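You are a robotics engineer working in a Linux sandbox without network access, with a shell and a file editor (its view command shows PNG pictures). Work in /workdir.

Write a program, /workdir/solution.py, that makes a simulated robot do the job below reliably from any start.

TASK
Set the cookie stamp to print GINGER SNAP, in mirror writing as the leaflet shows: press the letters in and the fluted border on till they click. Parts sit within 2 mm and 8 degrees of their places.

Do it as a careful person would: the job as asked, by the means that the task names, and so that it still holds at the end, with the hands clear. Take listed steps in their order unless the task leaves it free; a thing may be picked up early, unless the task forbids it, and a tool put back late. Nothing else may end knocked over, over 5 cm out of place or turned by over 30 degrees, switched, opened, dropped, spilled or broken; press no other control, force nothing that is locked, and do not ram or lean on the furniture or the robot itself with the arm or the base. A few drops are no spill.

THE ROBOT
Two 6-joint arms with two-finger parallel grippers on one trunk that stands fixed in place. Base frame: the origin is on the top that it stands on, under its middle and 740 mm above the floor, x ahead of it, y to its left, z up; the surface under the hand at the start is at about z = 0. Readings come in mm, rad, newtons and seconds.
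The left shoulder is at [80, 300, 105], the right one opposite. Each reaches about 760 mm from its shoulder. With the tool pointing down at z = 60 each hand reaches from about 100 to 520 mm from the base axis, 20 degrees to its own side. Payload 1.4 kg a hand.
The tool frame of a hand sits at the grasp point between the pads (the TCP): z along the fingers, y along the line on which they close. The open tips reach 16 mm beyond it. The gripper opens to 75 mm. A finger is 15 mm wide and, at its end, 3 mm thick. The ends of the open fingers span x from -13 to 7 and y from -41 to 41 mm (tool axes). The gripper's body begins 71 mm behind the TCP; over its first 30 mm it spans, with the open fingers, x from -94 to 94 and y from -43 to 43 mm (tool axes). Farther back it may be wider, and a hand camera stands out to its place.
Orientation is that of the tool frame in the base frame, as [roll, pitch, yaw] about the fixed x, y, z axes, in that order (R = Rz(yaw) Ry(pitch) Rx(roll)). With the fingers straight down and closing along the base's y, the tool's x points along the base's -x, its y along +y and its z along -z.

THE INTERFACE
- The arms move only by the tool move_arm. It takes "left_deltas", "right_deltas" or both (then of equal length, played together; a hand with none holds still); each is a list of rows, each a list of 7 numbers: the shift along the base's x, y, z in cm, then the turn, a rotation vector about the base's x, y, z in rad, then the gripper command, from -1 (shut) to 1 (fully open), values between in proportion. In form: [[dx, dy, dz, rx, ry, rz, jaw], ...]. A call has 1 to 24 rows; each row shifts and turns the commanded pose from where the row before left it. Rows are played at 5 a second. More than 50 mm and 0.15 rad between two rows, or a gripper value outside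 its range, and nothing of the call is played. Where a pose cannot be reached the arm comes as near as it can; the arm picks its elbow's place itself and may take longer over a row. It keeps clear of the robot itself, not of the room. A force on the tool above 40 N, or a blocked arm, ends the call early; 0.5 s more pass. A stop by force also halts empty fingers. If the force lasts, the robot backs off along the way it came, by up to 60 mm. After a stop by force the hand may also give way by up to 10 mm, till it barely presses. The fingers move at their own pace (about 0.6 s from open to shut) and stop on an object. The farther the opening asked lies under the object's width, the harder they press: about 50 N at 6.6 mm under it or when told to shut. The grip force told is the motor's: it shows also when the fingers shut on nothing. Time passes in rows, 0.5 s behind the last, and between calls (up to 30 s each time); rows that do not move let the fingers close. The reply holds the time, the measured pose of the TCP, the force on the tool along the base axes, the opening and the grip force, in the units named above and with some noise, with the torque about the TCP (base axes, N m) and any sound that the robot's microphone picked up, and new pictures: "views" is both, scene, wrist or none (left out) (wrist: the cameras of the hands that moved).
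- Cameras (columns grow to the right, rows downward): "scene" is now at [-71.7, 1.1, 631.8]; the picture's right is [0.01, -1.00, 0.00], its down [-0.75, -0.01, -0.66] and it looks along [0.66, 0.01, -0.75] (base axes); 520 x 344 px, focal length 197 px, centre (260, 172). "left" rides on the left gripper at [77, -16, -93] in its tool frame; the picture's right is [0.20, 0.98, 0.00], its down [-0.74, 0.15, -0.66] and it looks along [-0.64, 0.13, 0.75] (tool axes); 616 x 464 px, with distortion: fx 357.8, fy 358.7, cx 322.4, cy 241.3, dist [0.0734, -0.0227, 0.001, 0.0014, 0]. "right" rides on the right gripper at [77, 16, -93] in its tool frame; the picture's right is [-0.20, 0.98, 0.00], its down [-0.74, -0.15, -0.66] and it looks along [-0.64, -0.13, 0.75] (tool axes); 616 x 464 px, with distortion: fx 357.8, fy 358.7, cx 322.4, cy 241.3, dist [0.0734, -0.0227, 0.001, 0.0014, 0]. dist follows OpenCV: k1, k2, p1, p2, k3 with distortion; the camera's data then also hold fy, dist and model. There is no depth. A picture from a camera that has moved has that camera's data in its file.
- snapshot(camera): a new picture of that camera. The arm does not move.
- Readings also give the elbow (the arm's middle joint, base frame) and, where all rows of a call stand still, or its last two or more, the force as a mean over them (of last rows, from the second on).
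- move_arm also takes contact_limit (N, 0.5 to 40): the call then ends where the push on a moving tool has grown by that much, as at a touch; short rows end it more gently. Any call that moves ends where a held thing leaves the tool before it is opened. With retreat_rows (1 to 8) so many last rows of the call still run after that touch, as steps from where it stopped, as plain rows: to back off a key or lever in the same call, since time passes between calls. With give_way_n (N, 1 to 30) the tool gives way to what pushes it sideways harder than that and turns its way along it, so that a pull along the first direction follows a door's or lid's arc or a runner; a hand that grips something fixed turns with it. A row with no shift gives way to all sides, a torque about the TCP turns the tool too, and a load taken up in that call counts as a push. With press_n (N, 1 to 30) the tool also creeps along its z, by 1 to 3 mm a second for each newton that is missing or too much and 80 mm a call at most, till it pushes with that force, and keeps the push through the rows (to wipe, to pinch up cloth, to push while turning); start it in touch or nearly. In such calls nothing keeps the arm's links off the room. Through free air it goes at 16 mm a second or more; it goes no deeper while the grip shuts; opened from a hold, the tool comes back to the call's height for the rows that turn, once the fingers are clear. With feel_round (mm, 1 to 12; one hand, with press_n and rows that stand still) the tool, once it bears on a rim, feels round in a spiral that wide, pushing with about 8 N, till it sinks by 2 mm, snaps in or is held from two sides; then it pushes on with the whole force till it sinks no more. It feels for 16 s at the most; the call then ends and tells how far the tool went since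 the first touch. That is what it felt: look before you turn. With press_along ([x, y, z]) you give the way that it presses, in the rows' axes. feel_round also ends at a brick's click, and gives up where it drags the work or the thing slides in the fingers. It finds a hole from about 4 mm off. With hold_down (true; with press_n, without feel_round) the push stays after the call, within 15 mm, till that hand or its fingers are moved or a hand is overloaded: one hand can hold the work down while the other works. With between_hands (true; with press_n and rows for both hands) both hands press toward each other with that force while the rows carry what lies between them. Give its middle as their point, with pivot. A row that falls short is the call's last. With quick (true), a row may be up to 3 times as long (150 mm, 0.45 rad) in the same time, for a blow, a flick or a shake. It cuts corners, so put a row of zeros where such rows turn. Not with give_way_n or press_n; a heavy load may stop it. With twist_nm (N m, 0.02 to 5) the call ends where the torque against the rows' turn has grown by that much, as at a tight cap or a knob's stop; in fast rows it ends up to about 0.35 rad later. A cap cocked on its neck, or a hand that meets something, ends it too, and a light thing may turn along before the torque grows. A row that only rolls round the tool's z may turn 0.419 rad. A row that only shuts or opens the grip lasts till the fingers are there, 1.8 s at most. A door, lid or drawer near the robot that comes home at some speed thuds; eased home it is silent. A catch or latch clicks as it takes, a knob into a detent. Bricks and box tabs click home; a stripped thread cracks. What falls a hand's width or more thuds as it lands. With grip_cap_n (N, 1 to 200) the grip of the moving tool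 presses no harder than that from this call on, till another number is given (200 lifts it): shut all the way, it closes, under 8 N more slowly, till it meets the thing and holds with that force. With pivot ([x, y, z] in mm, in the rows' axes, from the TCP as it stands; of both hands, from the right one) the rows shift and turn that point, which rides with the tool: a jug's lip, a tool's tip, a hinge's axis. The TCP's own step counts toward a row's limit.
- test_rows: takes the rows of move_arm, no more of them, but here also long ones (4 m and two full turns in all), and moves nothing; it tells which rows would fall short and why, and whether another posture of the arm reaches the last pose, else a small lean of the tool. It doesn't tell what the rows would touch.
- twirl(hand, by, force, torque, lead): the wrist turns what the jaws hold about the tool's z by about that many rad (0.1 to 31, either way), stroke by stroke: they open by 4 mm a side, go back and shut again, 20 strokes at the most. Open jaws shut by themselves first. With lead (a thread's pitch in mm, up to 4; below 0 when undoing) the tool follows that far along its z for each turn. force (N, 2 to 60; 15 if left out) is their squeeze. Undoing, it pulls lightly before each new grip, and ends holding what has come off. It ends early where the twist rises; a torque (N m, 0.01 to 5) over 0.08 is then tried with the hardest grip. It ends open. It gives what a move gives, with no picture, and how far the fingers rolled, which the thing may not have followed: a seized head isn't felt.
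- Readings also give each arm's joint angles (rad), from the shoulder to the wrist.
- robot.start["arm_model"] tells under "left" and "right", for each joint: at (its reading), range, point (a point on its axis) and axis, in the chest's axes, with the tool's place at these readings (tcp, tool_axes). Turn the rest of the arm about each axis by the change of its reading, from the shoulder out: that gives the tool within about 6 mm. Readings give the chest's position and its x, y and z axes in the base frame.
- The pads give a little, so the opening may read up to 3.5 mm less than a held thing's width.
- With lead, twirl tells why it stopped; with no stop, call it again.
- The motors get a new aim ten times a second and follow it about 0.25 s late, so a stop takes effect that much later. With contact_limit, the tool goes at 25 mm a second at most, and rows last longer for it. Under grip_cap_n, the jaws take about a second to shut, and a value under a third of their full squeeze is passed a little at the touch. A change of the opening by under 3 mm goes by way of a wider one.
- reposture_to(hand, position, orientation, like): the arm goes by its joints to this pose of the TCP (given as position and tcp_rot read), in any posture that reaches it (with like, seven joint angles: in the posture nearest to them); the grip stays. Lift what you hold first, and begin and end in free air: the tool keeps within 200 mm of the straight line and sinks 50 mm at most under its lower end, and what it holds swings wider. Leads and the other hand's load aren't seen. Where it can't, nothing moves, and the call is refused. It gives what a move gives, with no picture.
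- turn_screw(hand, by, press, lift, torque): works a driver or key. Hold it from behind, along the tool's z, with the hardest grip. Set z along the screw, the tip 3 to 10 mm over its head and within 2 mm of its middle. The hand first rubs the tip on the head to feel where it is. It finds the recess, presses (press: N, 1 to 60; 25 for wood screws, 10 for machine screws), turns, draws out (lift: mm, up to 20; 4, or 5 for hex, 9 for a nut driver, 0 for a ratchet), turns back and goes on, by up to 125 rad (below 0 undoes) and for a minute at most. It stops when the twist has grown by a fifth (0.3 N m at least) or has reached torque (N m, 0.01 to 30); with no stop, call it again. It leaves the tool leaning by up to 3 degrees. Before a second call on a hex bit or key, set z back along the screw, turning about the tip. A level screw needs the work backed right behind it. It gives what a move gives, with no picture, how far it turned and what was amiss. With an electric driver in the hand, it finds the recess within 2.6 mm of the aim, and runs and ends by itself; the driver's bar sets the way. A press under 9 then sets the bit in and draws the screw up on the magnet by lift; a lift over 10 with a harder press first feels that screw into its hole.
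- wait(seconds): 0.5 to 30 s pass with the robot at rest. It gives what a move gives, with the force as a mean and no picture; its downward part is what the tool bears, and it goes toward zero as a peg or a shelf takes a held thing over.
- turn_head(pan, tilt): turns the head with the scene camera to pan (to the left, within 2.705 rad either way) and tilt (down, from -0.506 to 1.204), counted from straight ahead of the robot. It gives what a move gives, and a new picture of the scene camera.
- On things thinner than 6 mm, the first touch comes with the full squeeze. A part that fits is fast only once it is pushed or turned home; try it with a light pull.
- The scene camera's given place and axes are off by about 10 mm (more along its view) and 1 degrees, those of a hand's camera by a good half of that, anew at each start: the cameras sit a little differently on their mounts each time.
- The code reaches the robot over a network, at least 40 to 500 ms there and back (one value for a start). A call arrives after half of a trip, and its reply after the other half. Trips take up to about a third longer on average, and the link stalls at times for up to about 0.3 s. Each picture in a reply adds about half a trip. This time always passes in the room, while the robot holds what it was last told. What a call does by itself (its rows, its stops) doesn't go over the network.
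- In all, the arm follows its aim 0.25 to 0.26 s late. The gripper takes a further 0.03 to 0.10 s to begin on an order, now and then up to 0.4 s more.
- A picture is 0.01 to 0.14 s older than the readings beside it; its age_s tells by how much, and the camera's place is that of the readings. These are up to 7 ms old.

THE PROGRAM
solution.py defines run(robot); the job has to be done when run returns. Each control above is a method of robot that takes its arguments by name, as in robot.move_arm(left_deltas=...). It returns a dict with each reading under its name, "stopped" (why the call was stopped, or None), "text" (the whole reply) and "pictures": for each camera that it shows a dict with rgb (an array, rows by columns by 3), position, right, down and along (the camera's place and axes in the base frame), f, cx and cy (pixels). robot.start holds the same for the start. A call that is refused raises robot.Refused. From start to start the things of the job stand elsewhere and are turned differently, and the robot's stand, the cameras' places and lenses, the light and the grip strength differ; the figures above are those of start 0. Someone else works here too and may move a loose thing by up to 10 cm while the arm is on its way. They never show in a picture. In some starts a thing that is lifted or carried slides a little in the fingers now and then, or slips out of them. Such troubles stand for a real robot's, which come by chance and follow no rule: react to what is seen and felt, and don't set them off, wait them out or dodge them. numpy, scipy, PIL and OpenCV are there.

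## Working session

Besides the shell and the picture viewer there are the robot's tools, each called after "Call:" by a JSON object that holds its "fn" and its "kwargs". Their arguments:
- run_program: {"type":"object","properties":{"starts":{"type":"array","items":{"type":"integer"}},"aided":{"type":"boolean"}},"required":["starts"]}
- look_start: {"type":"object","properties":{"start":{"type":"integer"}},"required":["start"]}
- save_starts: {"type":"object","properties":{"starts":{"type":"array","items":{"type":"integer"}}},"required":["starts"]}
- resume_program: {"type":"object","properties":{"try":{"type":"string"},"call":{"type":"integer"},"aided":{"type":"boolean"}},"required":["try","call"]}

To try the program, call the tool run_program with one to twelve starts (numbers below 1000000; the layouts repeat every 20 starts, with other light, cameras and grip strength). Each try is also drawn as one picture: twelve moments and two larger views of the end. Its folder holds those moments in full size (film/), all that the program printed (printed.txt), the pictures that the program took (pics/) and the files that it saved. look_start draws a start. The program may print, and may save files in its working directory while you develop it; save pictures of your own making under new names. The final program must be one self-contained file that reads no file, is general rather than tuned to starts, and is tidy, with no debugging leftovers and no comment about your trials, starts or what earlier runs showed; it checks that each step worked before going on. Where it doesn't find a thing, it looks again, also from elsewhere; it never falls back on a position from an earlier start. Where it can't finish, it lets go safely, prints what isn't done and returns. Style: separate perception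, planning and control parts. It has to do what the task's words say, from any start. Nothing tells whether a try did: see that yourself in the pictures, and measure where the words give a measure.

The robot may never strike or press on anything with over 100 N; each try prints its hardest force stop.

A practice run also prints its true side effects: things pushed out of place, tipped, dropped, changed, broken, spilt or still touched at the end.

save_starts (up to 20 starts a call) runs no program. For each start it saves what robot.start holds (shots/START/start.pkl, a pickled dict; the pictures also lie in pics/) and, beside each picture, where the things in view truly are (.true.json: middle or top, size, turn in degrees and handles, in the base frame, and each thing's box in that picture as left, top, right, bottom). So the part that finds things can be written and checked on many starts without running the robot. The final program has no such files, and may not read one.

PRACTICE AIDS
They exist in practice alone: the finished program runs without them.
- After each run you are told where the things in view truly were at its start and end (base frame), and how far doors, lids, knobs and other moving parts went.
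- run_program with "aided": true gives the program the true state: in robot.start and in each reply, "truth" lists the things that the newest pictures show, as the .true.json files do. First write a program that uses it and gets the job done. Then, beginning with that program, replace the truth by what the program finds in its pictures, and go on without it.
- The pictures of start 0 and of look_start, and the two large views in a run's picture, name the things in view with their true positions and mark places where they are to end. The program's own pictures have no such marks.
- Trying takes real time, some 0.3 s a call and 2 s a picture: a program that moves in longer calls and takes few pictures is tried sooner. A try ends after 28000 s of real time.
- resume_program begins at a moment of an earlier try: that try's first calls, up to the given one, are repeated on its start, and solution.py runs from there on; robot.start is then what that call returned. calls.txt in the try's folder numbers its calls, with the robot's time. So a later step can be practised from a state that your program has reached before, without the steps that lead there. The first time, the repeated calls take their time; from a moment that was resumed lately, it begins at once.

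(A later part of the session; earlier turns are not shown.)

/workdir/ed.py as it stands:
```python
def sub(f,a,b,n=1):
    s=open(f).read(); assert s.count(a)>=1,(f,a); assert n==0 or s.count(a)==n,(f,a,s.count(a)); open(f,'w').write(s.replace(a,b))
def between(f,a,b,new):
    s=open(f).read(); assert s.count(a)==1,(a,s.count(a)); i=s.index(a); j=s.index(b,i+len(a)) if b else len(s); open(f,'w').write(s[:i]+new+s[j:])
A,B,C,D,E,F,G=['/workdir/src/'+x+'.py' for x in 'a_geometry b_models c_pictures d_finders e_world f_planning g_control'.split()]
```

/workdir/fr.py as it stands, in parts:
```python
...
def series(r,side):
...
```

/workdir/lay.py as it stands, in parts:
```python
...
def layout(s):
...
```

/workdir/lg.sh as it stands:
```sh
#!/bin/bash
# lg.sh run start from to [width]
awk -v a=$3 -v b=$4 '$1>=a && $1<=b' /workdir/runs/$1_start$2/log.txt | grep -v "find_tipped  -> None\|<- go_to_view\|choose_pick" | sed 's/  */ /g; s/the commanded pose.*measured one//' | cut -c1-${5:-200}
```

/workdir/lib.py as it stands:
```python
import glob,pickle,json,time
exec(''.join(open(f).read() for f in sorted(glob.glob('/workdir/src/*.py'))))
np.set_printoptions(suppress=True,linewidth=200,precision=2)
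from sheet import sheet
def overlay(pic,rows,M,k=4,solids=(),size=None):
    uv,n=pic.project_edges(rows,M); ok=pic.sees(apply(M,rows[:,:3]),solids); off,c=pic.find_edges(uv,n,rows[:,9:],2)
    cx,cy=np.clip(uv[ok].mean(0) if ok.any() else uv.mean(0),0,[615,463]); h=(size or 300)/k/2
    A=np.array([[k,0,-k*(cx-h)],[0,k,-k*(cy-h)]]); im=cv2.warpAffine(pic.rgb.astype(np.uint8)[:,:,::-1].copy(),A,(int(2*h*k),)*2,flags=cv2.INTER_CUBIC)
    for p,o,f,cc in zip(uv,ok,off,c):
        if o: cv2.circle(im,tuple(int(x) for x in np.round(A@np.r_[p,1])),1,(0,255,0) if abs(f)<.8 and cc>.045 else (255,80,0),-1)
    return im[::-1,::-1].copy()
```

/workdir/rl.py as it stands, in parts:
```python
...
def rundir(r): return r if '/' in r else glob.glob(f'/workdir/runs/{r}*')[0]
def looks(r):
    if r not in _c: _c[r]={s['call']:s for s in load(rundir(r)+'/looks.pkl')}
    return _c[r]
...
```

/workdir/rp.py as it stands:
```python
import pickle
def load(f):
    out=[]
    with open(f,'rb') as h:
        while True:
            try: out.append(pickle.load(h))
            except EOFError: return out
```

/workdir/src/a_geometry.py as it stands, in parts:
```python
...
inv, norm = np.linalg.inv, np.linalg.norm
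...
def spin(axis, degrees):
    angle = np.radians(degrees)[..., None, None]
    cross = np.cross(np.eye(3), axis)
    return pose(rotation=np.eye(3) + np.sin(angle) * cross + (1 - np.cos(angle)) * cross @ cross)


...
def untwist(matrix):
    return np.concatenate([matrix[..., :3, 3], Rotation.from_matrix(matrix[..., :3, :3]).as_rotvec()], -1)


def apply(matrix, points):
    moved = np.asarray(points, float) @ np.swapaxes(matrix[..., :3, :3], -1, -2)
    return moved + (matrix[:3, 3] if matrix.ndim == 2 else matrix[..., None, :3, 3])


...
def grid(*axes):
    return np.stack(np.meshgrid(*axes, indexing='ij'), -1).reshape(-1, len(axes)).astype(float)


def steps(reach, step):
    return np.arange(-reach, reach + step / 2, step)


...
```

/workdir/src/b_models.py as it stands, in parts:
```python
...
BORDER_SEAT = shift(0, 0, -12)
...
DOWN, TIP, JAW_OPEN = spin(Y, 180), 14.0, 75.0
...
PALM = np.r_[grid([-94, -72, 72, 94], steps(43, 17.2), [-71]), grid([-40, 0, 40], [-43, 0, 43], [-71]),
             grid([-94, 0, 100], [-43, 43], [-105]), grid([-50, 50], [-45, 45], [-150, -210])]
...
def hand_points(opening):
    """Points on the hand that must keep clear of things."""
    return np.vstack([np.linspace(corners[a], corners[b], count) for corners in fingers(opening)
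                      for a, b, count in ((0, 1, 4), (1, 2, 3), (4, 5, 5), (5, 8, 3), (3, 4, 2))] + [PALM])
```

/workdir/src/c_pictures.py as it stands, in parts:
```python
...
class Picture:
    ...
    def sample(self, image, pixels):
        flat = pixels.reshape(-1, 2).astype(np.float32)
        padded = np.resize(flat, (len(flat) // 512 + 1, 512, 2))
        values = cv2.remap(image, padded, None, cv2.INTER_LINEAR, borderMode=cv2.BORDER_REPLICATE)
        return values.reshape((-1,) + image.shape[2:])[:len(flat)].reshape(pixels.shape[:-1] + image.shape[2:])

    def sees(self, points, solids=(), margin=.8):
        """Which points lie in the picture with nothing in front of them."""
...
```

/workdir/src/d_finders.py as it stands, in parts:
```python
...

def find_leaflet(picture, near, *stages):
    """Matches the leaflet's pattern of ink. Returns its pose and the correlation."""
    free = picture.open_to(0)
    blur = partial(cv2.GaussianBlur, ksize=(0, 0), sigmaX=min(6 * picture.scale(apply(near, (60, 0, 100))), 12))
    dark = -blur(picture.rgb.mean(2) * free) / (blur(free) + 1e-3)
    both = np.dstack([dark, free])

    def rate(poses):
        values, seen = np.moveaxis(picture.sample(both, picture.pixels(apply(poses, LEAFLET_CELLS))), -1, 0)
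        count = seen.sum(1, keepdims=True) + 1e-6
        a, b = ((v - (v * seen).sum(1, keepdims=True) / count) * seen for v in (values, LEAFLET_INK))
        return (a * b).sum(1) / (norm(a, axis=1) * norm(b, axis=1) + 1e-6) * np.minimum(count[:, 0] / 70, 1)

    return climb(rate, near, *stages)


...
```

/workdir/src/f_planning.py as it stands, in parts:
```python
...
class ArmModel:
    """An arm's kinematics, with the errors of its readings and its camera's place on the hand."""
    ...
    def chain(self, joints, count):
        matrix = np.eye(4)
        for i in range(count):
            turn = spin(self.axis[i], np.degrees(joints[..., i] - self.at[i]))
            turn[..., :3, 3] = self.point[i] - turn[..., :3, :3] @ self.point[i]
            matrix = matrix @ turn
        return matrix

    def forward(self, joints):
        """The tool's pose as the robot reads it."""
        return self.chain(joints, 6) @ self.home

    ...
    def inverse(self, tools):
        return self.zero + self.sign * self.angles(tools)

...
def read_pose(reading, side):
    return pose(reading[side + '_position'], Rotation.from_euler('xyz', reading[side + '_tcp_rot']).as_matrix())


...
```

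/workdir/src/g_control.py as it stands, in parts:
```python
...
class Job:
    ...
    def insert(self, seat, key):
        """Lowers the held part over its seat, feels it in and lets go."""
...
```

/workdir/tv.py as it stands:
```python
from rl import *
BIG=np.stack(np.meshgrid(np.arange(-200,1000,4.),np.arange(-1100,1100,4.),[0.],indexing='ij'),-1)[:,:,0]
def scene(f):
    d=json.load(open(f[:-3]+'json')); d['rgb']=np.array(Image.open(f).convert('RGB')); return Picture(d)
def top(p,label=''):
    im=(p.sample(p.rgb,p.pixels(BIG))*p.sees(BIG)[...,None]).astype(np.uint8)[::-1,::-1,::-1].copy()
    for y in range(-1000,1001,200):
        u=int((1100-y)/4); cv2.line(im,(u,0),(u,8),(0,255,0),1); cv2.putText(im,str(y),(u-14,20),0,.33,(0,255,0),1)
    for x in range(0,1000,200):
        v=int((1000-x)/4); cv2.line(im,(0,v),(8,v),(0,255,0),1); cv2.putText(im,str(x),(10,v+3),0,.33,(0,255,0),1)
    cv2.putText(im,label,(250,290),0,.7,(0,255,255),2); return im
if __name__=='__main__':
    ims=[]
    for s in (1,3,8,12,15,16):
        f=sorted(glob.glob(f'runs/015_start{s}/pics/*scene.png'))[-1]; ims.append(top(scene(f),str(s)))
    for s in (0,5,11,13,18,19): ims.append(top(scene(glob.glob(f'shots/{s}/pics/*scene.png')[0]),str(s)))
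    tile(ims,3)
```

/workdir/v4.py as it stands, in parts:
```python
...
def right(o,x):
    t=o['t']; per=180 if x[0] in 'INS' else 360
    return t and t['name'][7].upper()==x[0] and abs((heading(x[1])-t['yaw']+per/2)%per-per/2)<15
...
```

```bash
cd /workdir && ./lg.sh 015 15 596 672 230 | grep -v "^[0-9]* [0-9]* insert\|line_up\|choose_put"; ./lg.sh 015 15 826 846 230
```

```text
 596 755 SEE#596 nostamp bo(458,-258|0.0)!!17 | known b 0.3s
 599 758 SEE#599 nostamp | known | held border(460.0,-258.8,53.1 h5 l2) True grip[ 12.2 -67. -31.8 0.2 -9.5 0.4] 0.5s
 599 758 insert (0.0,0.0,-12.0 h0 l0) border
 601 762 SEE#601 st(407.3,37.1,35.2 h-1 l0) | known | held border(396.0,36.2,68.8 h0 l0) True grip[ 12.2 -66.9 -31.8 0.3 -9.5 0.4] 0.4s
 603 764 lower (33, 28) err [0.7 0.6 0.4] True
 604 764 SEE#604 st(407.5,36.9,35.2 h-0 l0) | known | held border(407.2,37.9,52.1 h-0 l0) True grip[ 12.1 -67. -31.6 0.6 -9.6 0.8] 0.5s
 607 767 lower (23, 19, 15) err [1. 0.5 0.3] True
 608 767 SEE#608 st(407.1,36.4,35.5 h-0 l1) | known | held border(409.4,36.4,36.4 h-1 l1) True grip[ 12.2 -66.9 -31.7 0.2 -9.1 0.4] 0.5s
 611 770 lower (33, 28) err [4.4 1.4 1.4] True
 612 770 SEE#612 st(406.7,37.7,36.1 h-0 l1) | known | held border(404.6,32.6,48.7 h-0 l2) True grip[ 12.3 -66.9 -32. 0.5 -9.5 0.6] 0.4s
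 615 773 lower (23, 19, 15) err [1.1 2.1 0.6] True
 616 773 SEE#616 st(405.5,38.5,36.0 h-0 l1) | known | held border(406.6,38.9,41.7 h-0 l0) True grip[ 12.3 -66.9 -31.9 0.5 -9.4 0.6] 0.5s
 617 790 ** move_arm ['it sank and bears again, or is held from two sides; the comm'] ([388.3, -43.8, 46.4], [0.2, -0.3, 2.5], 2.8) 3
 617 790 push 3 -> False
 618 790 SEE#618 st(407.2,37.5,35.5 h-0 l0) | known | held border(412.9,31.5,22.4 h-1 l6) True grip[ 12.3 -66.8 -31.8 0.1 -8.9 0.3] 0.4s
 618 790 offset -> [8.39 6.99]
 618 790 TROUBLE it does not go in
 619 792 insert (0.0,0.0,-12.0 h0 l0) border
 621 792 SEE#621 st(405.8,36.9,35.4 h-0 l1) | known | held border(407.4,39.7,72.8 h1 l2) True grip[ 12.2 -66.9 -31.9 0.5 -9.5 0.6] 0.4s
 623 795 lower (33, 28) err [3.6 4.1 1.2] True
 624 795 SEE#624 st(406.9,38.0,36.5 h-0 l0) | known | held border(404.2,33.3,45.4 h-0 l2) True grip[ 12.5 -66.8 -32.2 0.7 -9.4 0.7] 0.4s
 627 798 lower (23, 19, 15) err [1.2 2. 0.6] True
 628 798 SEE#628 st(406.0,38.3,36.5 h-0 l1) | known | held border(408.8,38.5,42.0 h-0 l0) True grip[ 12.5 -66.9 -32.2 0.5 -9.5 0.7] 0.4s
 631 801 lower (33, 28) err [3.9 0.1 1.1] True
 632 801 SEE#632 st(406.0,38.1,35.7 h-0 l1) | known | held border(404.2,34.5,50.7 h-1 l2) True grip[ 12.4 -66.9 -32.1 0.5 -9.5 0.6] 0.4s
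 635 804 lower (23, 19, 15) err [1.1 1.1 0.2] True
 636 804 SEE#636 st(406.0,37.8,36.6 h-0 l0) | known | held border(406.1,38.6,37.0 h-1 l1) True grip[ 12.3 -66.8 -31.9 0.2 -9.1 0.4] 0.5s
 637 823 ** move_arm ['it sank and bears again, or is held from two sides; the comm', 'pop'] ([388.9, -45.3, 47.0], [-2.7, -0.7, -0.2], 2.8) 3
 637 823 push 3 -> False
 637 823 loosen [401.7 -37.8 34.5] -> None
 638 823 SEE#638 st(407.5,37.7,34.8 h-0 l0) | known | held border(413.3,30.2,23.1 h-0 l6) True grip[ 12.5 -66.8 -32.1 0. -8.8 0.3] 0.4s
 638 823 offset -> [9.49 9.18]
 638 823 TROUBLE it does not go in
 639 825 insert (0.0,0.0,-12.0 h0 l0) border
 641 826 SEE#641 st(405.5,36.1,35.0 h-0 l1) | known | held border(407.7,40.9,71.2 h1 l1) True grip[ 12.3 -66.9 -32. 0.3 -9.4 0.5] 0.5s
 643 828 ** move_arm ['snap'] ([380.2, -39.8, 80.1], [2.6, 1.7, 0.5], 2.8) 
 643 828 lower (33, 28) err [4. 4.3 1.5] True
 644 828 SEE#644 st(405.5,38.9,36.4 h-0 l0) | known | held border(402.9,33.4,45.0 h-1 l2) True grip[ 12.3 -66.8 -32.1 0.6 -9.3 0.6] 0.5s
 647 832 lower (23, 19, 15) err [0.9 3.5 0.5] True
 648 832 SEE#648 st(405.3,38.2,36.1 h-0 l1) | known | held border(406.4,39.0,42.8 h-0 l1) True grip[ 12.5 -66.8 -32.2 0.6 -9.5 0.7] 0.5s
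 651 835 lower (33, 28) err [4.4 3. 1.3] True
 652 835 SEE#652 st(406.0,38.2,36.5 h-0 l1) | known | held border(401.7,35.1,47.7 h-0 l2) True grip[ 12.5 -66.9 -32.2 0.6 -9.5 0.7] 0.4s
 655 838 lower (23, 19, 15) err [1.4 3. 0.6] True
 656 838 SEE#656 st(405.4,38.3,36.0 h-0 l1) | known | held border(406.4,39.6,43.0 h0 l0) True grip[ 12.5 -66.9 -32.2 0.6 -9.5 0.8] 0.4s
 657 857 ** move_arm ['it sank and bears again, or is held from two sides; the comm'] ([388.8, -41.7, 48.2], [-2.3, -1.0, -0.8], 2.8) 3
 657 857 push 3 -> False
 658 857 SEE#658 st(406.8,38.0,34.9 h-0 l0) | known | held border(412.7,33.5,23.5 h-1 l6) True grip[ 12.3 -66.8 -31.9 0.2 -8.8 0.4] 0.4s
 658 857 offset -> [7.45 8.56]
 658 857 TROUBLE it does not go in
 659 859 insert (0.0,0.0,-12.0 h0 l0) border
 661 860 SEE#661 st(406.2,36.6,35.3 h-0 l1) | known | held border(408.0,39.6,70.9 h1 l1) True grip[ 12.2 -66.9 -32. 0.3 -9.3 0.5] 0.4s
 663 862 lower (33, 28) err [3.8 3.5 1.2] True
 664 862 SEE#664 st(406.8,37.9,36.4 h-0 l1) | known | held border(405.1,33.3,46.0 h-1 l2) True grip[ 12.4 -66.9 -32.2 0.4 -9.4 0.7] 0.5s
 667 865 lower (23, 19, 15) err [0.1 0.6 0.2] True
 668 865 SEE#668 st(406.4,38.0,36.3 h-0 l1) | known | held border(407.6,37.6,40.1 h-1 l0) True grip[ 12.1 -66.9 -31.8 0.1 -9.1 0.4] 0.5s
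 669 884 ** move_arm ['it sank and bears again, or is held from two sides; the comm'] ([388.8, -42.4, 49.3], [-2.3, -2.2, -1.0], 2.8) 3
 669 884 push 3 -> False
 670 884 SEE#670 st(406.8,37.8,35.2 h-0 l0) | known | held border(412.7,32.7,24.3 h-1 l5) True grip[ 12.2 -66.8 -31.9 0.1 -8.8 0.4] 0.4s
 670 884 offset -> [7.85 8.03]
 670 884 TROUBLE it does not go in
 671 886 insert (0.0,0.0,-12.0 h0 l0) border
 827 1107 settle (218.6,-61.5,15.7 tilt9) err [1. 0.6 0.2] n 4 True
 828 1107 SEE#828 nostamp bo(192,2|0.0) | known b 0.2s
 831 1111 SEE#831 nostamp | known | held border(192.7,1.6,52.7 h29 l1) True grip[ 11.5 -68.6 -31.2 -0. -10.4 -0.2] 0.2s
 831 1111 choose_put -> Put 3.5 False (0.0,0.0,-12.0 h0 l0)
 831 1111 insert (0.0,0.0,-12.0 h0 l0) border
 831 1111 line_up [33 28] [23 19 15]
 833 1113 SEE#833 st(397.3,36.1,36.4 h-0 l0) | known | held border(397.1,37.2,72.7 h1 l1) True grip[ 12. -68.6 -31.8 0.3 -10.4 0. ] 0.3s
 835 1115 lower (33, 28) err [0.9 0.3 0.4] True
 836 1115 SEE#836 st(398.0,36.6,38.3 h-0 l1) | known | held border(398.0,35.5,52.8 h-0 l0) True grip[ 12.2 -68.7 -31.8 0.1 -10.5 -0. ] 0.2s
 839 1118 lower (23, 19, 15) err [0.4 0. 0.2] True
 840 1118 SEE#840 st(397.7,36.6,37.9 h-0 l1) | known | held border(398.5,36.0,41.0 h-0 l1) True grip[ 12.2 -68.8 -31.8 -0. -10.5 -0.1] 0.2s
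 841 1125 ** move_arm ['it sank and bears again, or is held from two sides; the comm', 'snap'] ([385.7, -25.3, 52.8], [4.8, -2.9, 4.7], 2.3) 3
 841 1125 push 3 -> True
 841 1125 let_go 
 843 1129 <- let_go border(398.7,36.8,19.8 h-0 l1)
 844 1129 SEE#844 st(397.4,36.4,36.1 h0 l0) | known 0.3s
 844 1129 <- install True
 844 1129 secure_border 
 844 1129 check_border -> -0.39
 844 1129 view_stamp 
 844 1129 go_to_view 
 846 1132 SEE#846 st(397.7,38.0,35.4 h0 l0) | known 0.3s
 846 1132 secure_letter 0
 846 1132 check_socket -> -0.02
 846 1132 press (19.0,-50.0,16.0 h-90 l0) 0 10
 846 1132 line_up [31 22] [15 10 6]
```

```bash
cd /workdir && cat > bt.py <<'EOF'
from rl import *
def show(r,a,b):
    L=looks(r); R={x[2]['_call']:x for x in load(rundir(r)+'/replies.pkl')[1:]}
    st=None
    for c,s in L.items():
        t=[t for t in s['truth'] if 'stamp block' in t['name']]; st=t[0] if t else st
        if a<=c<=b and s['held']:
            bo=[t for t in s['truth'] if 'fluted' in t['name']]
            if not bo: continue
            bo=bo[0]; d=np.array(bo['centre'])-st['centre']; loc=inv(s['stamp']@BORDER_SEAT)@s['held'][1]
            if d[2]<45: print(c,'true',d[:2],'h %.1f'%(d[2]-19),'yaw %.1f'%((bo['yaw']-st['yaw']+90)%180-90),'size',bo.get('size'),'| est',apply(loc,[0,0,14])-[0,0,14],np.degrees(untwist(loc@spin(Z,180*(loc[0,0]<0)))[3:]), 'PUSH' if 'press_n' in R.get(c+1,[0,{}])[1] else '')
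if __name__=='__main__':
    print([t for t in list(looks('015_start15').values())[-1]['truth'] if 'fluted' in t['name']])
    show('015_start15',600,700); show('015_start15',830,845); print(); show('015_start1',450,530); print(); show('015_start3',880,910); print(); show('015_start8',840,870)
EOF
python bt.py; cat fr.py | head -40
```

```text
[{'name': 'fluted border', 'centre': [395.0, 40.0, 36.0], 'size': [140.0, 78.0, 28.0], 'yaw': -90.0, 'tilt': 0, 'foot_top_z': [22.0, 50.0]}]
608 true [-3.  1.] h 21.0 yaw -1.0 size [140.0, 78.0, 28.0] | est [ 1.81 -0.32 13.17] [-0.56 -0.26 -0.5 ] 
616 true [-4.  1.] h 25.0 yaw 0.0 size [140.0, 78.0, 28.0] | est [-0.26  1.16 17.53] [ 0.39 -0.31  0.23] PUSH
618 true [ 0. -7.] h 6.0 yaw -1.0 size [140.0, 78.0, 28.0] | est [ 6.88 -8.32 -1.61] [ 5.5  -2.81 -0.66] 
636 true [-5.  2.] h 20.0 yaw -1.0 size [140.0, 78.0, 28.0] | est [-0.03  0.55 13.25] [-0.12 -0.37 -0.31] PUSH
638 true [ 0. -8.] h 8.0 yaw 0.0 size [140.0, 78.0, 28.0] | est [ 6.7  -8.96 -1.56] [ 5.71 -2.95 -0.24] 
658 true [ 0. -5.] h 8.0 yaw 0.0 size [140.0, 78.0, 28.0] | est [ 6.94 -6.05 -0.48] [ 5.87 -2.11 -0.43] 
668 true [-4.  1.] h 24.0 yaw -1.0 size [140.0, 78.0, 28.0] | est [ 0.65 -0.21 15.72] [-0.15 -0.43 -0.36] PUSH
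670 true [ 1. -6.] h 9.0 yaw -1.0 size [140.0, 78.0, 28.0] | est [ 6.32 -6.59  0.03] [ 5.36 -0.94 -0.66] 
680 true [-4.  1.] h 23.0 yaw 0.0 size [140.0, 78.0, 28.0] | est [ 0.89 -0.74 15.01] [-0.16 -0.43 -0.2 ] 
688 true [-6.  1.] h 21.0 yaw 0.0 size [140.0, 78.0, 28.0] | est [-0.38  0.32 14.16] [-0.04 -0.54  0.  ] PUSH
690 true [ 0. -6.] h 6.0 yaw -1.0 size [140.0, 78.0, 28.0] | est [ 6.95 -5.93 -2.59] [ 5.18 -2.68 -0.73] 
840 true [-1. -2.] h 19.0 yaw -1.0 size [140.0, 78.0, 28.0] | est [ 0.52 -0.62 14.71] [-0.11 -0.13 -0.33] PUSH


901 true [-3.  1.] h 18.0 yaw 0.0 size [140.0, 78.0, 28.0] | est [-1.05  0.34 14.93] [-0.04 -0.62  0.05] PUSH
903 true [0. 1.] h 1.0 yaw 0.0 size [140.0, 78.0, 28.0] | est [ 1.13  0.46 -3.11] [0.57 0.26 0.15] PUSH

852 true [1. 0.] h 18.0 yaw -1.0 size [140.0, 78.0, 28.0] | est [ 0.99  0.14 15.12] [-0.16 -0.7  -0.27] 
860 true [-1.  0.] h 17.0 yaw -1.0 size [140.0, 78.0, 28.0] | est [ 0.54 -0.65 13.93] [-0.36 -0.78 -0.36] PUSH
from rl import *
def series(r,side):
    R=load(rundir(r)+'/replies.pkl'); st=dict(R[0]); st['pictures']={side:json.load(open(rundir(r)+f'/pics/000_{side}.json'))}
    A=ArmModel(st,side); cmd=read_pose(st,side); q=A.inverse(cmd); out=[]; ok=True; qc=q
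    for n,k,rep in R[1:]:
        if side+'_deltas' not in k: continue
        m=read_pose(rep,side); q1=A.inverse(m); rows=np.array(k[side+'_deltas'])
        for row in rows: cmd=pose(cmd[:3,3]+10*row[:3],twist(np.r_[0,0,0,row[3:6]])[:3,:3]@cmd[:3,:3])
        if rep['stopped'] or 'press_n' in k or any('out of reach' in x for x in rep): cmd=m; q=q1; qc=q1; continue
        qc1=A.inverse(cmd); out.append((rep['_call'],len(rows),qc1-q1,q1-q,qc1-qc,q1,rep[side+'_contact_force'],cmd[:3,3]-m[:3,3])); q=q1; qc=qc1
    return A,out
if __name__=='__main__':
    A,o=series('014','left'); np.set_printoptions(precision=1,linewidth=200,formatter={'float':lambda x:'%6.1f'%x})
    for c,n,e,d,dc,q,f,pe in o:
        if 60<c<92 or 560<c<590: print(c,n,'cmd',dc*1e3,'moved',d*1e3,'lag',e*1e3,'pos',pe)
```

```bash
cd /workdir && cat > fr3.py <<'EOF'
from fr import *
np.set_printoptions(precision=1,linewidth=200,formatter={'float':lambda x:'%6.1f'%x})
for r,side in [('014','left'),('014','right'),('015_start3','left'),('015_start3','right'),('015_start8','left'),('015_start8','right'),('015_start15','left'),('015_start15','right'),('015_start1','left')]:
    A,o=series(r,side)
    E=np.array([x[2] for x in o])*1e3; Dq=np.array([x[3] for x in o])*1e3; Q=np.array([x[5] for x in o]); N=np.array([x[1] for x in o])
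    ang=(Q-A.zero)*A.sign
    out=[]
    for j in range(6):
        m=(np.abs(Dq[:,j])>4)&(N<=3)&(np.abs(E[:,j])<90)
        a=ang[m]; G=np.c_[np.sign(Dq[m,j]),np.ones(m.sum()),np.cos(a[:,1]),np.cos(a[:,1]-a[:,2]),np.sin(a[:,3]+a[:,1]-a[:,2])][:, :5 if j in(1,2,3) else 2]
        c=np.linalg.lstsq(G,E[m,j],rcond=None)[0]; res=E[m,j]-G@c
        out.append('d%5.1f m%6.1f r%4.1f'%(c[0],np.mean(G[:,1:]@c[1:]),res.std()))
    print(r[-7:],side[0],' | '.join(out))
A,o=series('015_start15','right')
for c,n,e,d,dc,q,f,pe in o:
    if 600<c<617: print(c,n,'cmd',dc*1e3,'moved',d*1e3,'lag',e*1e3,'pos',pe)
EOF
python fr3.py
```

```text
Traceback (most recent call last):
  File "/workdir/fr3.py", line 4, in <module>
    A,o=series(r,side)
        ~~~~~~^^^^^^^^
  File "/workdir/fr.py", line 3, in series
    R=load(rundir(r)+'/replies.pkl'); st=dict(R[0]); st['pictures']={side:json.load(open(rundir(r)+f'/pics/000_{side}.json'))}
                                                                                    ~~~~^^^^^^^^^^^^^^^^^^^^^^^^^^^^^^^^^^^^
FileNotFoundError: [Errno 2] No such file or directory: '/workdir/runs/014_start0/pics/000_left.json'
```

```bash
cd /workdir && sed -i "s#json.load(open(rundir(r)+f'/pics/000_{side}.json'))#json.load(open(f'/workdir/shots/0/pics/000_{side}.json'))#" fr.py && python fr3.py
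```

```text
014 l d  0.2 m   0.7 r 2.8 | d  3.6 m  -1.4 r 6.1 | d  2.5 m  -1.3 r 8.0 | d 10.3 m  -0.5 r11.2 | d 10.4 m  -4.0 r11.9 | d  8.0 m   1.9 r 7.7
014 r d  0.1 m   4.2 r 5.0 | d  4.4 m  -6.7 r 5.6 | d  0.9 m   0.5 r13.2 | d 10.4 m   1.9 r13.0 | d 11.5 m   3.7 r10.6 | d  5.9 m  27.1 r16.6
_start3 l d  1.3 m   0.7 r 3.6 | d  5.1 m  -2.9 r 6.9 | d  3.7 m  -7.3 r15.1 | d 14.1 m  10.7 r16.2 | d  8.1 m   1.0 r 9.2 | d  9.1 m   0.6 r 9.7
_start3 r d  3.6 m  -1.9 r 7.6 | d  6.0 m  -6.3 r11.1 | d -1.1 m  -2.7 r15.2 | d 13.8 m  14.6 r16.2 | d 10.6 m  -5.2 r 9.7 | d 10.8 m  -3.2 r15.3
_start8 l d  0.6 m   0.9 r 4.3 | d  4.5 m  -4.6 r 8.1 | d  3.7 m  -7.5 r10.0 | d 15.1 m  12.8 r13.1 | d  9.4 m   6.7 r18.6 | d  8.1 m  -0.0 r 8.4
_start8 r d  1.1 m  -2.0 r 6.6 | d  3.4 m   3.5 r15.6 | d  4.2 m -18.0 r23.4 | d 15.5 m  23.1 r20.4 | d 10.9 m   2.8 r11.5 | d  8.0 m   1.7 r11.3
start15 l d  1.1 m  -0.8 r 2.4 | d  4.7 m  -3.9 r 8.0 | d  0.7 m   0.8 r12.7 | d 10.6 m   2.1 r12.7 | d  9.9 m  -2.9 r 7.0 | d  8.3 m   3.1 r 7.3
start15 r d -0.2 m  -1.1 r 3.7 | d  2.2 m   2.0 r14.5 | d -0.7 m -10.7 r24.6 | d 10.4 m   9.1 r21.2 | d  9.7 m  -3.1 r 4.9 | d 10.2 m  -1.4 r 6.7
_start1 l d -1.4 m  -1.4 r 0.0 | d  1.5 m   3.7 r 0.0 | d -0.2 m   0.4 r 0.0 | d  4.8 m -11.6 r 0.0 | d  3.8 m   3.8 r 0.0 | d  8.7 m  -8.7 r 0.0
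602 2 cmd [  -8.7   26.9    6.1  -32.7    3.1    5.5] moved [  -8.6   28.4    0.9  -16.6    3.0    9.3] lag [  -5.0   -6.5    0.2   -0.5    3.1    6.7] pos [   1.8   -1.6    2.5]
603 1 cmd [  -2.4    4.2   17.8  -32.9    0.4   -4.4] moved [  -1.3   13.0    0.8  -21.7    2.7    2.1] lag [  -6.0  -15.3   17.3  -11.7    0.9    0.2] pos [   1.0   -2.6    1.8]
605 1 cmd [  -1.4    4.0   15.5  -14.7    0.7   -0.4] moved [  -2.6   -2.7   26.1  -25.2    1.1   -1.6] lag [  -4.8   -8.5    6.7   -1.3    0.5    1.4] pos [   0.5   -2.2    1.8]
606 1 cmd [  -0.0    4.7    9.9  -11.3   -0.6   -0.9] moved [  -0.2    0.0   16.2  -17.4   -1.5    0.7] lag [  -4.6   -3.9    0.4    4.8    1.3   -0.1] pos [   0.4   -2.4    1.5]
607 1 cmd [   0.4    5.1    8.9   -9.5    0.9   -1.4] moved [  -0.0   15.9   -7.0    0.8    1.2   -0.3] lag [  -4.2  -14.8   16.2   -5.5    1.0   -1.2] pos [  -0.4   -2.8    2.0]
609 2 cmd [  -0.6    6.9 -114.6  107.7   -0.1   -0.6] moved [   0.8    1.2  -98.0   77.0    0.3    0.2] lag [  -5.5   -9.1   -0.4   25.2    0.6   -2.0] pos [  -3.2   -5.6    4.1]
610 1 cmd [  -6.3    4.0   15.3    1.1  -17.0  -15.1] moved [  -6.1    6.0    8.2   12.7   -2.5   -4.4] lag [  -5.6  -11.0    6.7   13.7  -13.8  -12.8] pos [  -3.7   -3.3    3.3]
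611 1 cmd [  -1.3  -10.2   40.3  -36.5  -14.9  -11.8] moved [  -4.3   -0.0   29.7  -12.4  -14.5  -12.5] lag [  -2.7  -21.2   17.3  -10.4  -14.2  -12.1] pos [  -1.5   -0.1    4.3]
613 1 cmd [   7.3  -15.3   33.8  -41.2    6.3   10.0] moved [   5.6  -18.9   46.8  -46.3   -1.3   -0.4] lag [  -1.1  -17.5    4.3   -5.4   -6.6   -1.7] pos [   0.2    0.9    5.9]
614 1 cmd [   3.1    3.2    5.4  -14.3    7.5   11.4] moved [   4.1   -0.6    4.2  -18.9    2.8    1.1] lag [  -2.0  -13.7    5.5   -0.8   -2.0    8.6] pos [  -0.3   -0.5    4.2]
615 1 cmd [  -0.2    8.3    9.5   -8.0    4.7   11.1] moved [  -0.3    1.5   12.4  -11.7   -0.6    6.8] lag [  -1.9   -6.9    2.6    2.9    3.4   12.9] pos [  -0.0   -1.2    2.1]
```

```bash
cd /workdir && cat > fr4.py <<'EOF'
from fr import *
from scipy.optimize import minimize
np.set_printoptions(precision=1,linewidth=200)
S=[]
for r,side in [('014','left'),('014','right'),('015_start3','left'),('015_start3','right'),('015_start8','left'),('015_start8','right'),('015_start15','left'),('015_start15','right'),('015_start1','left'),('015_start1','right')]:
    A,o=series(r,side); 
    if len(o)<30: continue
    dq=np.array([x[3] for x in o]); dc=np.array([x[4] for x in o]); q=np.array([x[5] for x in o]); n=np.array([x[1] for x in o])
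    J=np.stack([(apply(A.forward(q+1e-4*np.eye(6)[j]),[TIP*Z])-apply(A.forward(q),[TIP*Z]))[:,0]/1e-4 for j in range(6)],-1)
    S.append((r+side[0],dq,dc,J,n))
def errs(delta,s_):
    _,dq,dc,J,n=s_; s=np.zeros(6); out=[]; big=[]
    for a,b,j,k in zip(dq,dc,J,n):
        s1=np.clip(s+b,-delta,delta); e=j@(a-(b-(s1-s))); big.append(norm((j@(s1-s))[:2])); s=s1
        out.append(e if k<=5 and norm(j@(a-b))<12 and norm(j@b)>1 else [np.nan]*3)
    return np.array(out),np.array(big)
def cost(d): return np.nanmean(np.concatenate([norm(errs(np.abs(d)*1e-3,s)[0]*[1,1,.5],axis=1) for s in S]))
d=np.abs(minimize(cost,[1,4.5,3.5,12,10,8.5],method='Powell',options=dict(maxiter=2,xtol=.1)).x); print(d,cost(d),cost(d*0))
for s in S:
    e0=errs(np.zeros(6),s)[0]; e1,big=errs(d*1e-3,s); m=big>2
    f=lambda e:'xy %.2f p90 %.2f z %.2f'%(np.nanmean(norm(e[:,:2],axis=1)),np.nanpercentile(norm(e[:,:2],axis=1),90),np.nanmean(abs(e[:,2])))
    print(s[0],'all',f(e0),'->',f(e1),'| reversals',f(e0[m]),'->',f(e1[m]))
EOF
python fr4.py
```

```text
[0.  4.3 1.3 8.1 9.4 9.9] 1.6172502220157519 2.4643776529427375
014l all xy 2.15 p90 4.72 z 1.54 -> xy 1.43 p90 2.88 z 0.96 | reversals xy 3.48 p90 6.45 z 2.00 -> xy 1.79 p90 3.38 z 1.07
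014r all xy 2.33 p90 5.02 z 1.63 -> xy 1.51 p90 2.76 z 0.92 | reversals xy 3.91 p90 6.97 z 2.31 -> xy 1.84 p90 3.60 z 1.02
015_start3l all xy 2.26 p90 5.38 z 1.58 -> xy 1.42 p90 2.82 z 1.06 | reversals xy 4.26 p90 6.62 z 2.19 -> xy 1.80 p90 3.14 z 1.35
015_start3r all xy 2.65 p90 5.45 z 1.77 -> xy 1.75 p90 3.30 z 1.10 | reversals xy 3.88 p90 6.40 z 2.22 -> xy 1.93 p90 3.48 z 1.25
015_start8l all xy 1.99 p90 4.54 z 1.59 -> xy 1.43 p90 2.88 z 1.10 | reversals xy 3.53 p90 6.57 z 2.53 -> xy 1.78 p90 3.24 z 1.69
015_start8r all xy 2.37 p90 4.72 z 1.54 -> xy 1.63 p90 3.24 z 1.02 | reversals xy 3.92 p90 7.26 z 2.18 -> xy 1.87 p90 3.58 z 1.16
015_start15l all xy 2.09 p90 4.88 z 1.61 -> xy 1.29 p90 2.53 z 0.98 | reversals xy 3.95 p90 6.35 z 2.25 -> xy 1.67 p90 2.87 z 1.18
015_start15r all xy 2.18 p90 4.82 z 1.67 -> xy 1.45 p90 3.20 z 1.01 | reversals xy 3.92 p90 6.94 z 2.03 -> xy 1.91 p90 3.74 z 1.32
```

```bash
cd /workdir && cat > /tmp/e3.py <<'EOF'
import sys; sys.path.insert(0,'/workdir')
from ed import *
sub(D,"def find_leaflet(picture",'''def find_table_edges(pictures):
    """How far the wooden top reaches ahead, to the left and to the right."""
    places, wood, seen = grid(np.arange(-40, 1000, 5), steps(1000, 5), [0]), 0, 1e-6
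    for picture in pictures:
        pixels, shown = picture.pixels(places), picture.sees(places)
        warmth, red = picture.sample(picture.warmth, pixels), picture.sample(picture.rgb, pixels)[:, 0]
        typical = shown & (warmth > np.percentile(warmth[shown & (norm(places, axis=1) < 600)], 70))
        wood += shown * (warmth > .68 * np.median(warmth[typical])) * (red > .55 * np.percentile(red[typical], 75))
        seen += shown
    edges = []
    for out, within in ((X, np.abs(places[:, 1]) < 520), (Y, places[:, 0] < 640), (-Y, places[:, 0] < 640)):
        within = within & (places @ out >= 450)
        index = np.int32(places[within] @ out - 450) // 5
        share = np.bincount(index, wood[within]) / (np.bincount(index, seen[within]) + 5)
        edges.append(450 + 5 * np.cumsum(np.minimum(share, .3) - .08).argmax())
    return np.array(edges)


def find_leaflet(picture''')
EOF
python /tmp/e3.py; cat > te.py <<'EOF'
from tv import *
from lay import layout
for s in sorted(map(int,os.listdir('shots')),key=lambda s:s%20):
    p=scene(glob.glob(f'shots/{s}/pics/*scene.png')[0]); st=[t for t in layout(s%20) if 'stamp block' in t['name']][0]['centre']
    e=find_table_edges([p]); print(s,e,e-[st[0],st[1],-st[1]],end=' | ')
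R=load(rundir('015_start16')+'/replies.pkl'); st=pickle.load(open('shots/16/start.pkl','rb')); A=ArmModel(st,'left'); print()
for r in ('015_start16','015_start12'):
  for x in load(rundir(r)+'/replies.pkl')[1:]:
    if x[2].get('stopped'):
        q=A.inverse(read_pose(x[2],'left')); print(r,[apply(A.chain(q,i),A.point[i]) for i in (2,3,4,5)], apply(A.forward(q),PALM)[:,1].max(), apply(A.forward(q),hand_points(75))[:,1].max()); break
EOF
python te.py
```

```text
0 [585 775 595] [190. 685. 685.] | 21 [625 725 655] [280. 685. 695.] | 1 [625 730 650] [280. 690. 690.] | 2 [615 770 630] [270. 680. 720.] | 3 [760 745 625] [335. 694. 676.] | 23 [575 740 575] [150. 689. 626.] | 43 [590 720 635] [165. 669. 686.] | 4 [610 800 595] [215. 710. 685.] | 5 [740 595 820] [395. 705. 710.] | 25 [575 510 820] [230. 620. 710.] | 6 [585 785 605] [190. 695. 695.] | 27 [745 745 645] [400. 705. 685.] | 7 [610 740 650] [265. 700. 690.] | 8 [705 635 740] [334. 636. 739.] | 9 [665 660 700] [320. 670. 690.] | 29 [645 680 685] [300. 690. 675.] | 10 [650 800 630] [305. 710. 720.] | 11 [730 585 800] [385. 695. 690.] | 31 [645 545 805] [300. 655. 695.] | 32 [715 560 805] [339. 654. 711.] | 12 [740 600 780] [364. 694. 686.] | 33 [565 805 575] [220. 665. 715.] | 13 [555 840 530] [210. 700. 670.] | 14 [690 635 730] [345. 645. 720.] | 35 [590 705 650] [195. 665. 690.] | 55 [630 745 645] [235. 705. 685.] | 15 [620 735 665] [225. 695. 705.] | 56 [575 520 835] [180. 680. 675.] | 36 [805 565 840] [410. 725. 680.] | 16 [800 550 830] [405. 710. 670.] | 17 [615 695 625] [220. 655. 665.] | 18 [555 660 715] [160. 720. 655.] | 38 [600 585 730] [205. 645. 670.] | 19 [555 830 530] [210. 690. 670.] | 
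015_start16 [array([ 85.  , 318.66, 368.68]), array([286.07, 467.95, 399.31]), array([328.18, 499.2 , 333.8 ]), array([304.56, 476.7 , 292.09])] 536.5623124023364 536.5623124023364
015_start12 [array([176.43, 347.12, 346.84]), array([408.65, 440.97, 377.13]), array([458.78, 461.23, 312.97]), array([422.78, 464.57, 274.28])] 618.2521101852277 618.2521101852277
```

```bash
cd /workdir && ./lg.sh 015 3 152 241 170 | grep -v "go_to_view\|let_go $" | tail -42; ./lg.sh 015 3 732 760 150 | grep -v "go_to_view\|check_socket\|secure_letter" | head -24
```

```text
 196 303 SEE#196 nostamp bo(394,-246|0.0) | known RbPSEAN | held ?(196.4,-0.2,76.5 h48 l134) True grip[ 5.5 0.8 -3.9 162.2 -3.5 -75.1] 0.3s
 196 303 choose_put -> Put 23.7 (250.0,60.0,11.3 h60 l97) False
 196 303 put_down (250.0,60.0,11.3 h60 l97)
 198 306 SEE#198 nostamp | known RbPSEAN | held ?(249.8,59.1,66.6 h60 l98) True grip[ 5.6 0.9 -4. 161.6 -3.7 -75.2] 0.4s
 199 308 settle (255.5,71.0,18.6 tilt33) err [4. 1.7 1. ] n 1 True
 201 311 settle (255.5,71.0,4.1 tilt33) err [6. 8.5 2.6] n 2 False
 204 315 <- let_go ?(251.2,65.6,18.7 h60 l95)
 205 315 SEE#205 nostamp | known RbPSEAN? 0.4s
 205 315 forget ?(251.2,65.6,18.7 h60 l95) -> None
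 207 318 SEE#207 nostamp bo(394,-248|0.0) | known RbPSEAN 1.1s
 209 322 find_tipped -> Fit 0.88 82 (255.3,67.6,11.1 h56 l90)
 209 322 SEE#209 st(418.7,46.0,34.2 h-1 l0) bo(393,-246|0.0) S(211,182|1.5) ?(261,78|0.0) | known RbPSEAN? 0.6s
 209 322 pick_up Pick 16.1 left ?(255.3,67.6,11.1 h56 l90) (260.7,79.0,12.0 tilt37)
 212 330 SEE#212 nostamp | known RbPSEAN? 0.4s
 212 330 forget ?(255.3,67.6,11.1 h56 l90) -> None
 212 330 TROUBLE it is not where it was
 214 333 find_tipped -> Fit 0.84 78 (255.1,67.5,10.0 h60 l90)
 214 333 SEE#214 st(419.6,45.6,33.7 h-1 l1) S(212,182|1.5) ?(261,78|0.0) | known RbPSEAN? 0.6s
 214 333 pick_up Pick 16.8 left ?(255.1,67.5,10.0 h60 l90) (260.7,78.7,10.7 tilt36)
 216 339 find_tipped -> Fit 0.82 76 (254.7,62.4,7.9 h64 l93)
 216 339 SEE#216 nostamp bo(392,-245|0.0) ?(260,74|0.0) ?(260,73|0.0) | known RbPSEAN?? 0.5s
 218 342 settle (260.3,74.9,28.6 tilt39) err [1.5 0.3 0.4] n 2 True
 220 344 settle (260.3,74.9,8.6 tilt39) err [1.5 0.7 0.5] n 2 True
 221 344 SEE#221 nostamp bo(396,-246|0.0) ?(260,73|0.0) ?(260,74|0.0) | known RbPSEAN?? 0.4s
 223 346 settle (260.5,73.8,8.7 tilt37) err [0.2 0.2 0.2] n 2 True
 224 346 SEE#224 nostamp bo(398,-267|0.0)!!26 ?(260,74|0.0) ?(260,74|0.0) | known RbPSEAN?? 0.4s
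 227 350 settle (260.3,74.5,8.7 tilt37) err [0.2 0.1 0.4] n 3 True
 230 353 forget ?(254.8,63.2,8.1 h64 l91) -> None
 230 353 SEE#230 nostamp bo(395,-245|0.0) | known RbPSEAN | held ?(258.5,60.9,62.9 h64 l92) True grip[ 12.2 0.3 -20.7 -83.1 0.2 159.5] 0.3s
 230 353 choose_put -> Put 13.6 (190.0,0.0,3.0 h-150 l22) False
 230 353 put_down (190.0,0.0,3.0 h-150 l22)
 232 359 SEE#232 nostamp | known RbPSEAN | held ?(186.1,1.8,61.1 h-150 l20) True grip[ 11.8 0.2 -20.4 81.3 -0.9 -160.6] 0.3s
 233 361 settle (186.6,-2.3,28.5 tilt32) err [0.7 0.1 0.2] n 1 True
 234 362 ** move_arm ['the held thing left the tool; the commanded pose is now the '] ([197.5, 1.6, 38.6], [0.8, 0.8, -1.4], 0.2) 
 234 362 settle (186.6,-2.3,14.0 tilt32) err [ 0.4 12.3 0.2] n 1 False
 234 362 forget ?(190.4,-0.0,14.8 h-150 l22) -> None
 234 362 TROUBLE it slipped out of the fingers
 237 366 SEE#237 st(419.8,46.5,33.5 h-1 l1) | known RbPSEAN 0.4s
 239 369 SEE#239 nostamp R(539,-147|1.5) bo(396,-246|0.0) | known RbPSEAN 1.0s
 241 372 find_tipped -> Fit 0.78 73 (203.5,-9.2,15.2 h-80 l94)
 241 372 SEE#241 nostamp bo(396,-243|0.0) N(419,-340|1.5) ?(192,-12|0.0) | known RbPSEAN? 0.5s
 241 372 pick_up Pick 18.7 right ?(203.5,-9.2,15.2 h-80 l94) (191.8,-11.8,15.4 tilt5)
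 732 1029 ** move_arm ['snap'] ([407.2, 33.6, 66.5], [0.6, -1.4, 14.6], 0.0) 10
 732 1029 push 10 -> True
 734 1030 SEE#734 st(419.8,46.1,35.7 h-1 l0) | known b 0.6s
 734 1030 <- press True
 734 1030 install G (19.0,10.0,-10.0 h-90 l0) 3
 736 1034 SEE#736 nostamp bo(395,-246|0.0) | known b 3.8s
 738 1040 SEE#738 nostamp bo(396,-247|0.0) | known b 1.9s
 740 1045 SEE#740 nostamp bo(396,-244|0.0) | known b 2.6s
 742 1050 SEE#742 nostamp | known b 1.8s
 744 1055 SEE#744 nostamp bo(398,-246|0.0) | known b 0.5s
 746 1059 SEE#746 nostamp | known b 0.5s
 748 1063 SEE#748 nostamp bo(394,-247|0.0) | known b 0.5s
 752 1072 SEE#752 nostamp | known b 0.5s
 754 1076 SEE#754 nostamp | known b 0.4s
 756 1080 find_tipped -> Fit 0.83 59 (367.1,-300.4,10.6 h-168 l59)
 756 1080 SEE#756 nostamp bo(386,-239|0.0) ?(366,-290|0.0)!!300 | known b? 2.9s
 756 1080 pick_up Pick 12.1 right ?(367.1,-300.4,10.6 h-168 l59) (366.0,-289.8,17.6 tilt24)
 759 1091 SEE#759 nostamp bo(382,-240|0.0)!!19 | known b? 3.0s
 759 1091 forget ?(367.1,-300.4,10.6 h-168 l59) -> None
 759 1091 TROUBLE it is not where it was
```

```bash
cd /workdir && python - <<'EOF'
from rl import *
from collections import Counter
for r in ('014','015_start1','015_start3','015_start8','015_start15'):
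    R=load(rundir(r)+'/replies.pkl')[1:]; H=[(x[2]['_call'],x[2]['heard']) for x in R if x[2].get('heard')]
    t=' '.join(h for _,h in H); print(r,t.count('snap')-t.count('pop'),Counter(t.replace(',','').split()),{x[0] for x in R if x[2].get('heard')})
    if r in('015_start1','015_start15'): print(H[9:])
EOF
./lg.sh 015 1 503 530 200 | grep -v "line_up\|choose_put"
```

```text
014 10 Counter({'snap': 16, 'pop': 6}) {'move_arm'}
015_start1 0 Counter() set()
[]
015_start3 11 Counter({'snap': 13, 'pop': 2}) {'move_arm'}
015_start8 11 Counter({'snap': 12, 'pop': 1}) {'move_arm'}
015_start15 12 Counter({'snap': 14, 'pop': 2}) {'move_arm'}
[(449, 'snap'), (506, 'snap, snap'), (571, 'snap'), (637, 'pop'), (643, 'snap'), (841, 'snap')]
 505 667 lower (23, 19, 15) err [0.5 1.1 0.2] True
 506 667 SEE#506 st(409.2,88.8,35.4 h0 l0) | known | held border(414.9,86.4,56.0 h-3 l35) True grip[ 11.5 -68.3 -29.4 0.2 -11.2 0. ] 0.4s
 507 668 TROUBLE the hand does not come to rest over the stamp
 508 669 insert (0.0,0.0,-12.0 h0 l0) border
 510 672 SEE#510 st(413.7,88.4,36.0 h-0 l1) | known | held border(411.9,90.5,69.2 h-0 l0) True grip[ 12. -68.4 -29.9 0.1 -11.5 0.1] 0.4s
 512 674 lower (33, 28) err [2.1 2.5 0.9] True
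 513 674 SEE#513 st(414.0,88.8,36.0 h0 l1) | known | held border(412.1,90.0,49.6 h0 l2) True grip[ 11.9 -68.3 -29.6 0.1 -11.5 0.1] 0.3s
 516 677 lower (23, 19, 15) err [1.5 0.2 0.3] True
 517 677 SEE#517 st(413.1,88.2,37.1 h-0 l1) | known | held border(414.8,87.4,38.4 h-0 l1) True grip[ 12.1 -68.5 -29.6 -0.3 -10.7 0.1] 0.3s
 520 680 lower (33, 28) err [4.2 0.3 1.1] True
 521 680 SEE#521 st(413.4,88.3,36.0 h-0 l1) | known | held border(409.6,91.7,54.2 h0 l2) True grip[ 12.2 -68.4 -30. 0.2 -11.5 0.2] 0.3s
 524 683 lower (23, 19, 15) err [0.8 0.1 0.2] True
 525 683 SEE#525 st(412.6,87.0,37.6 h-1 l1) | known | held border(413.8,88.3,39.1 h-1 l1) True grip[ 12.2 -68.6 -29.7 -0.3 -10.7 0.1] 0.3s
 526 698 ** move_arm ['it sank and bears again, or is held from two sides; the comm', 'snap'] ([411.5, 27.0, 52.6], [0.2, -1.3, 2.7], 2.7) 3
 526 698 push 3 -> True
 526 698 let_go 
 528 701 <- let_go border(416.2,89.8,20.2 h-0 l1)
 529 701 SEE#529 st(414.1,89.5,36.7 h-0 l1) | known 0.4s
 529 701 <- install True
 529 701 secure_border 
 529 701 check_border -> -1.41
 529 701 view_stamp 
 529 701 go_to_view 
```

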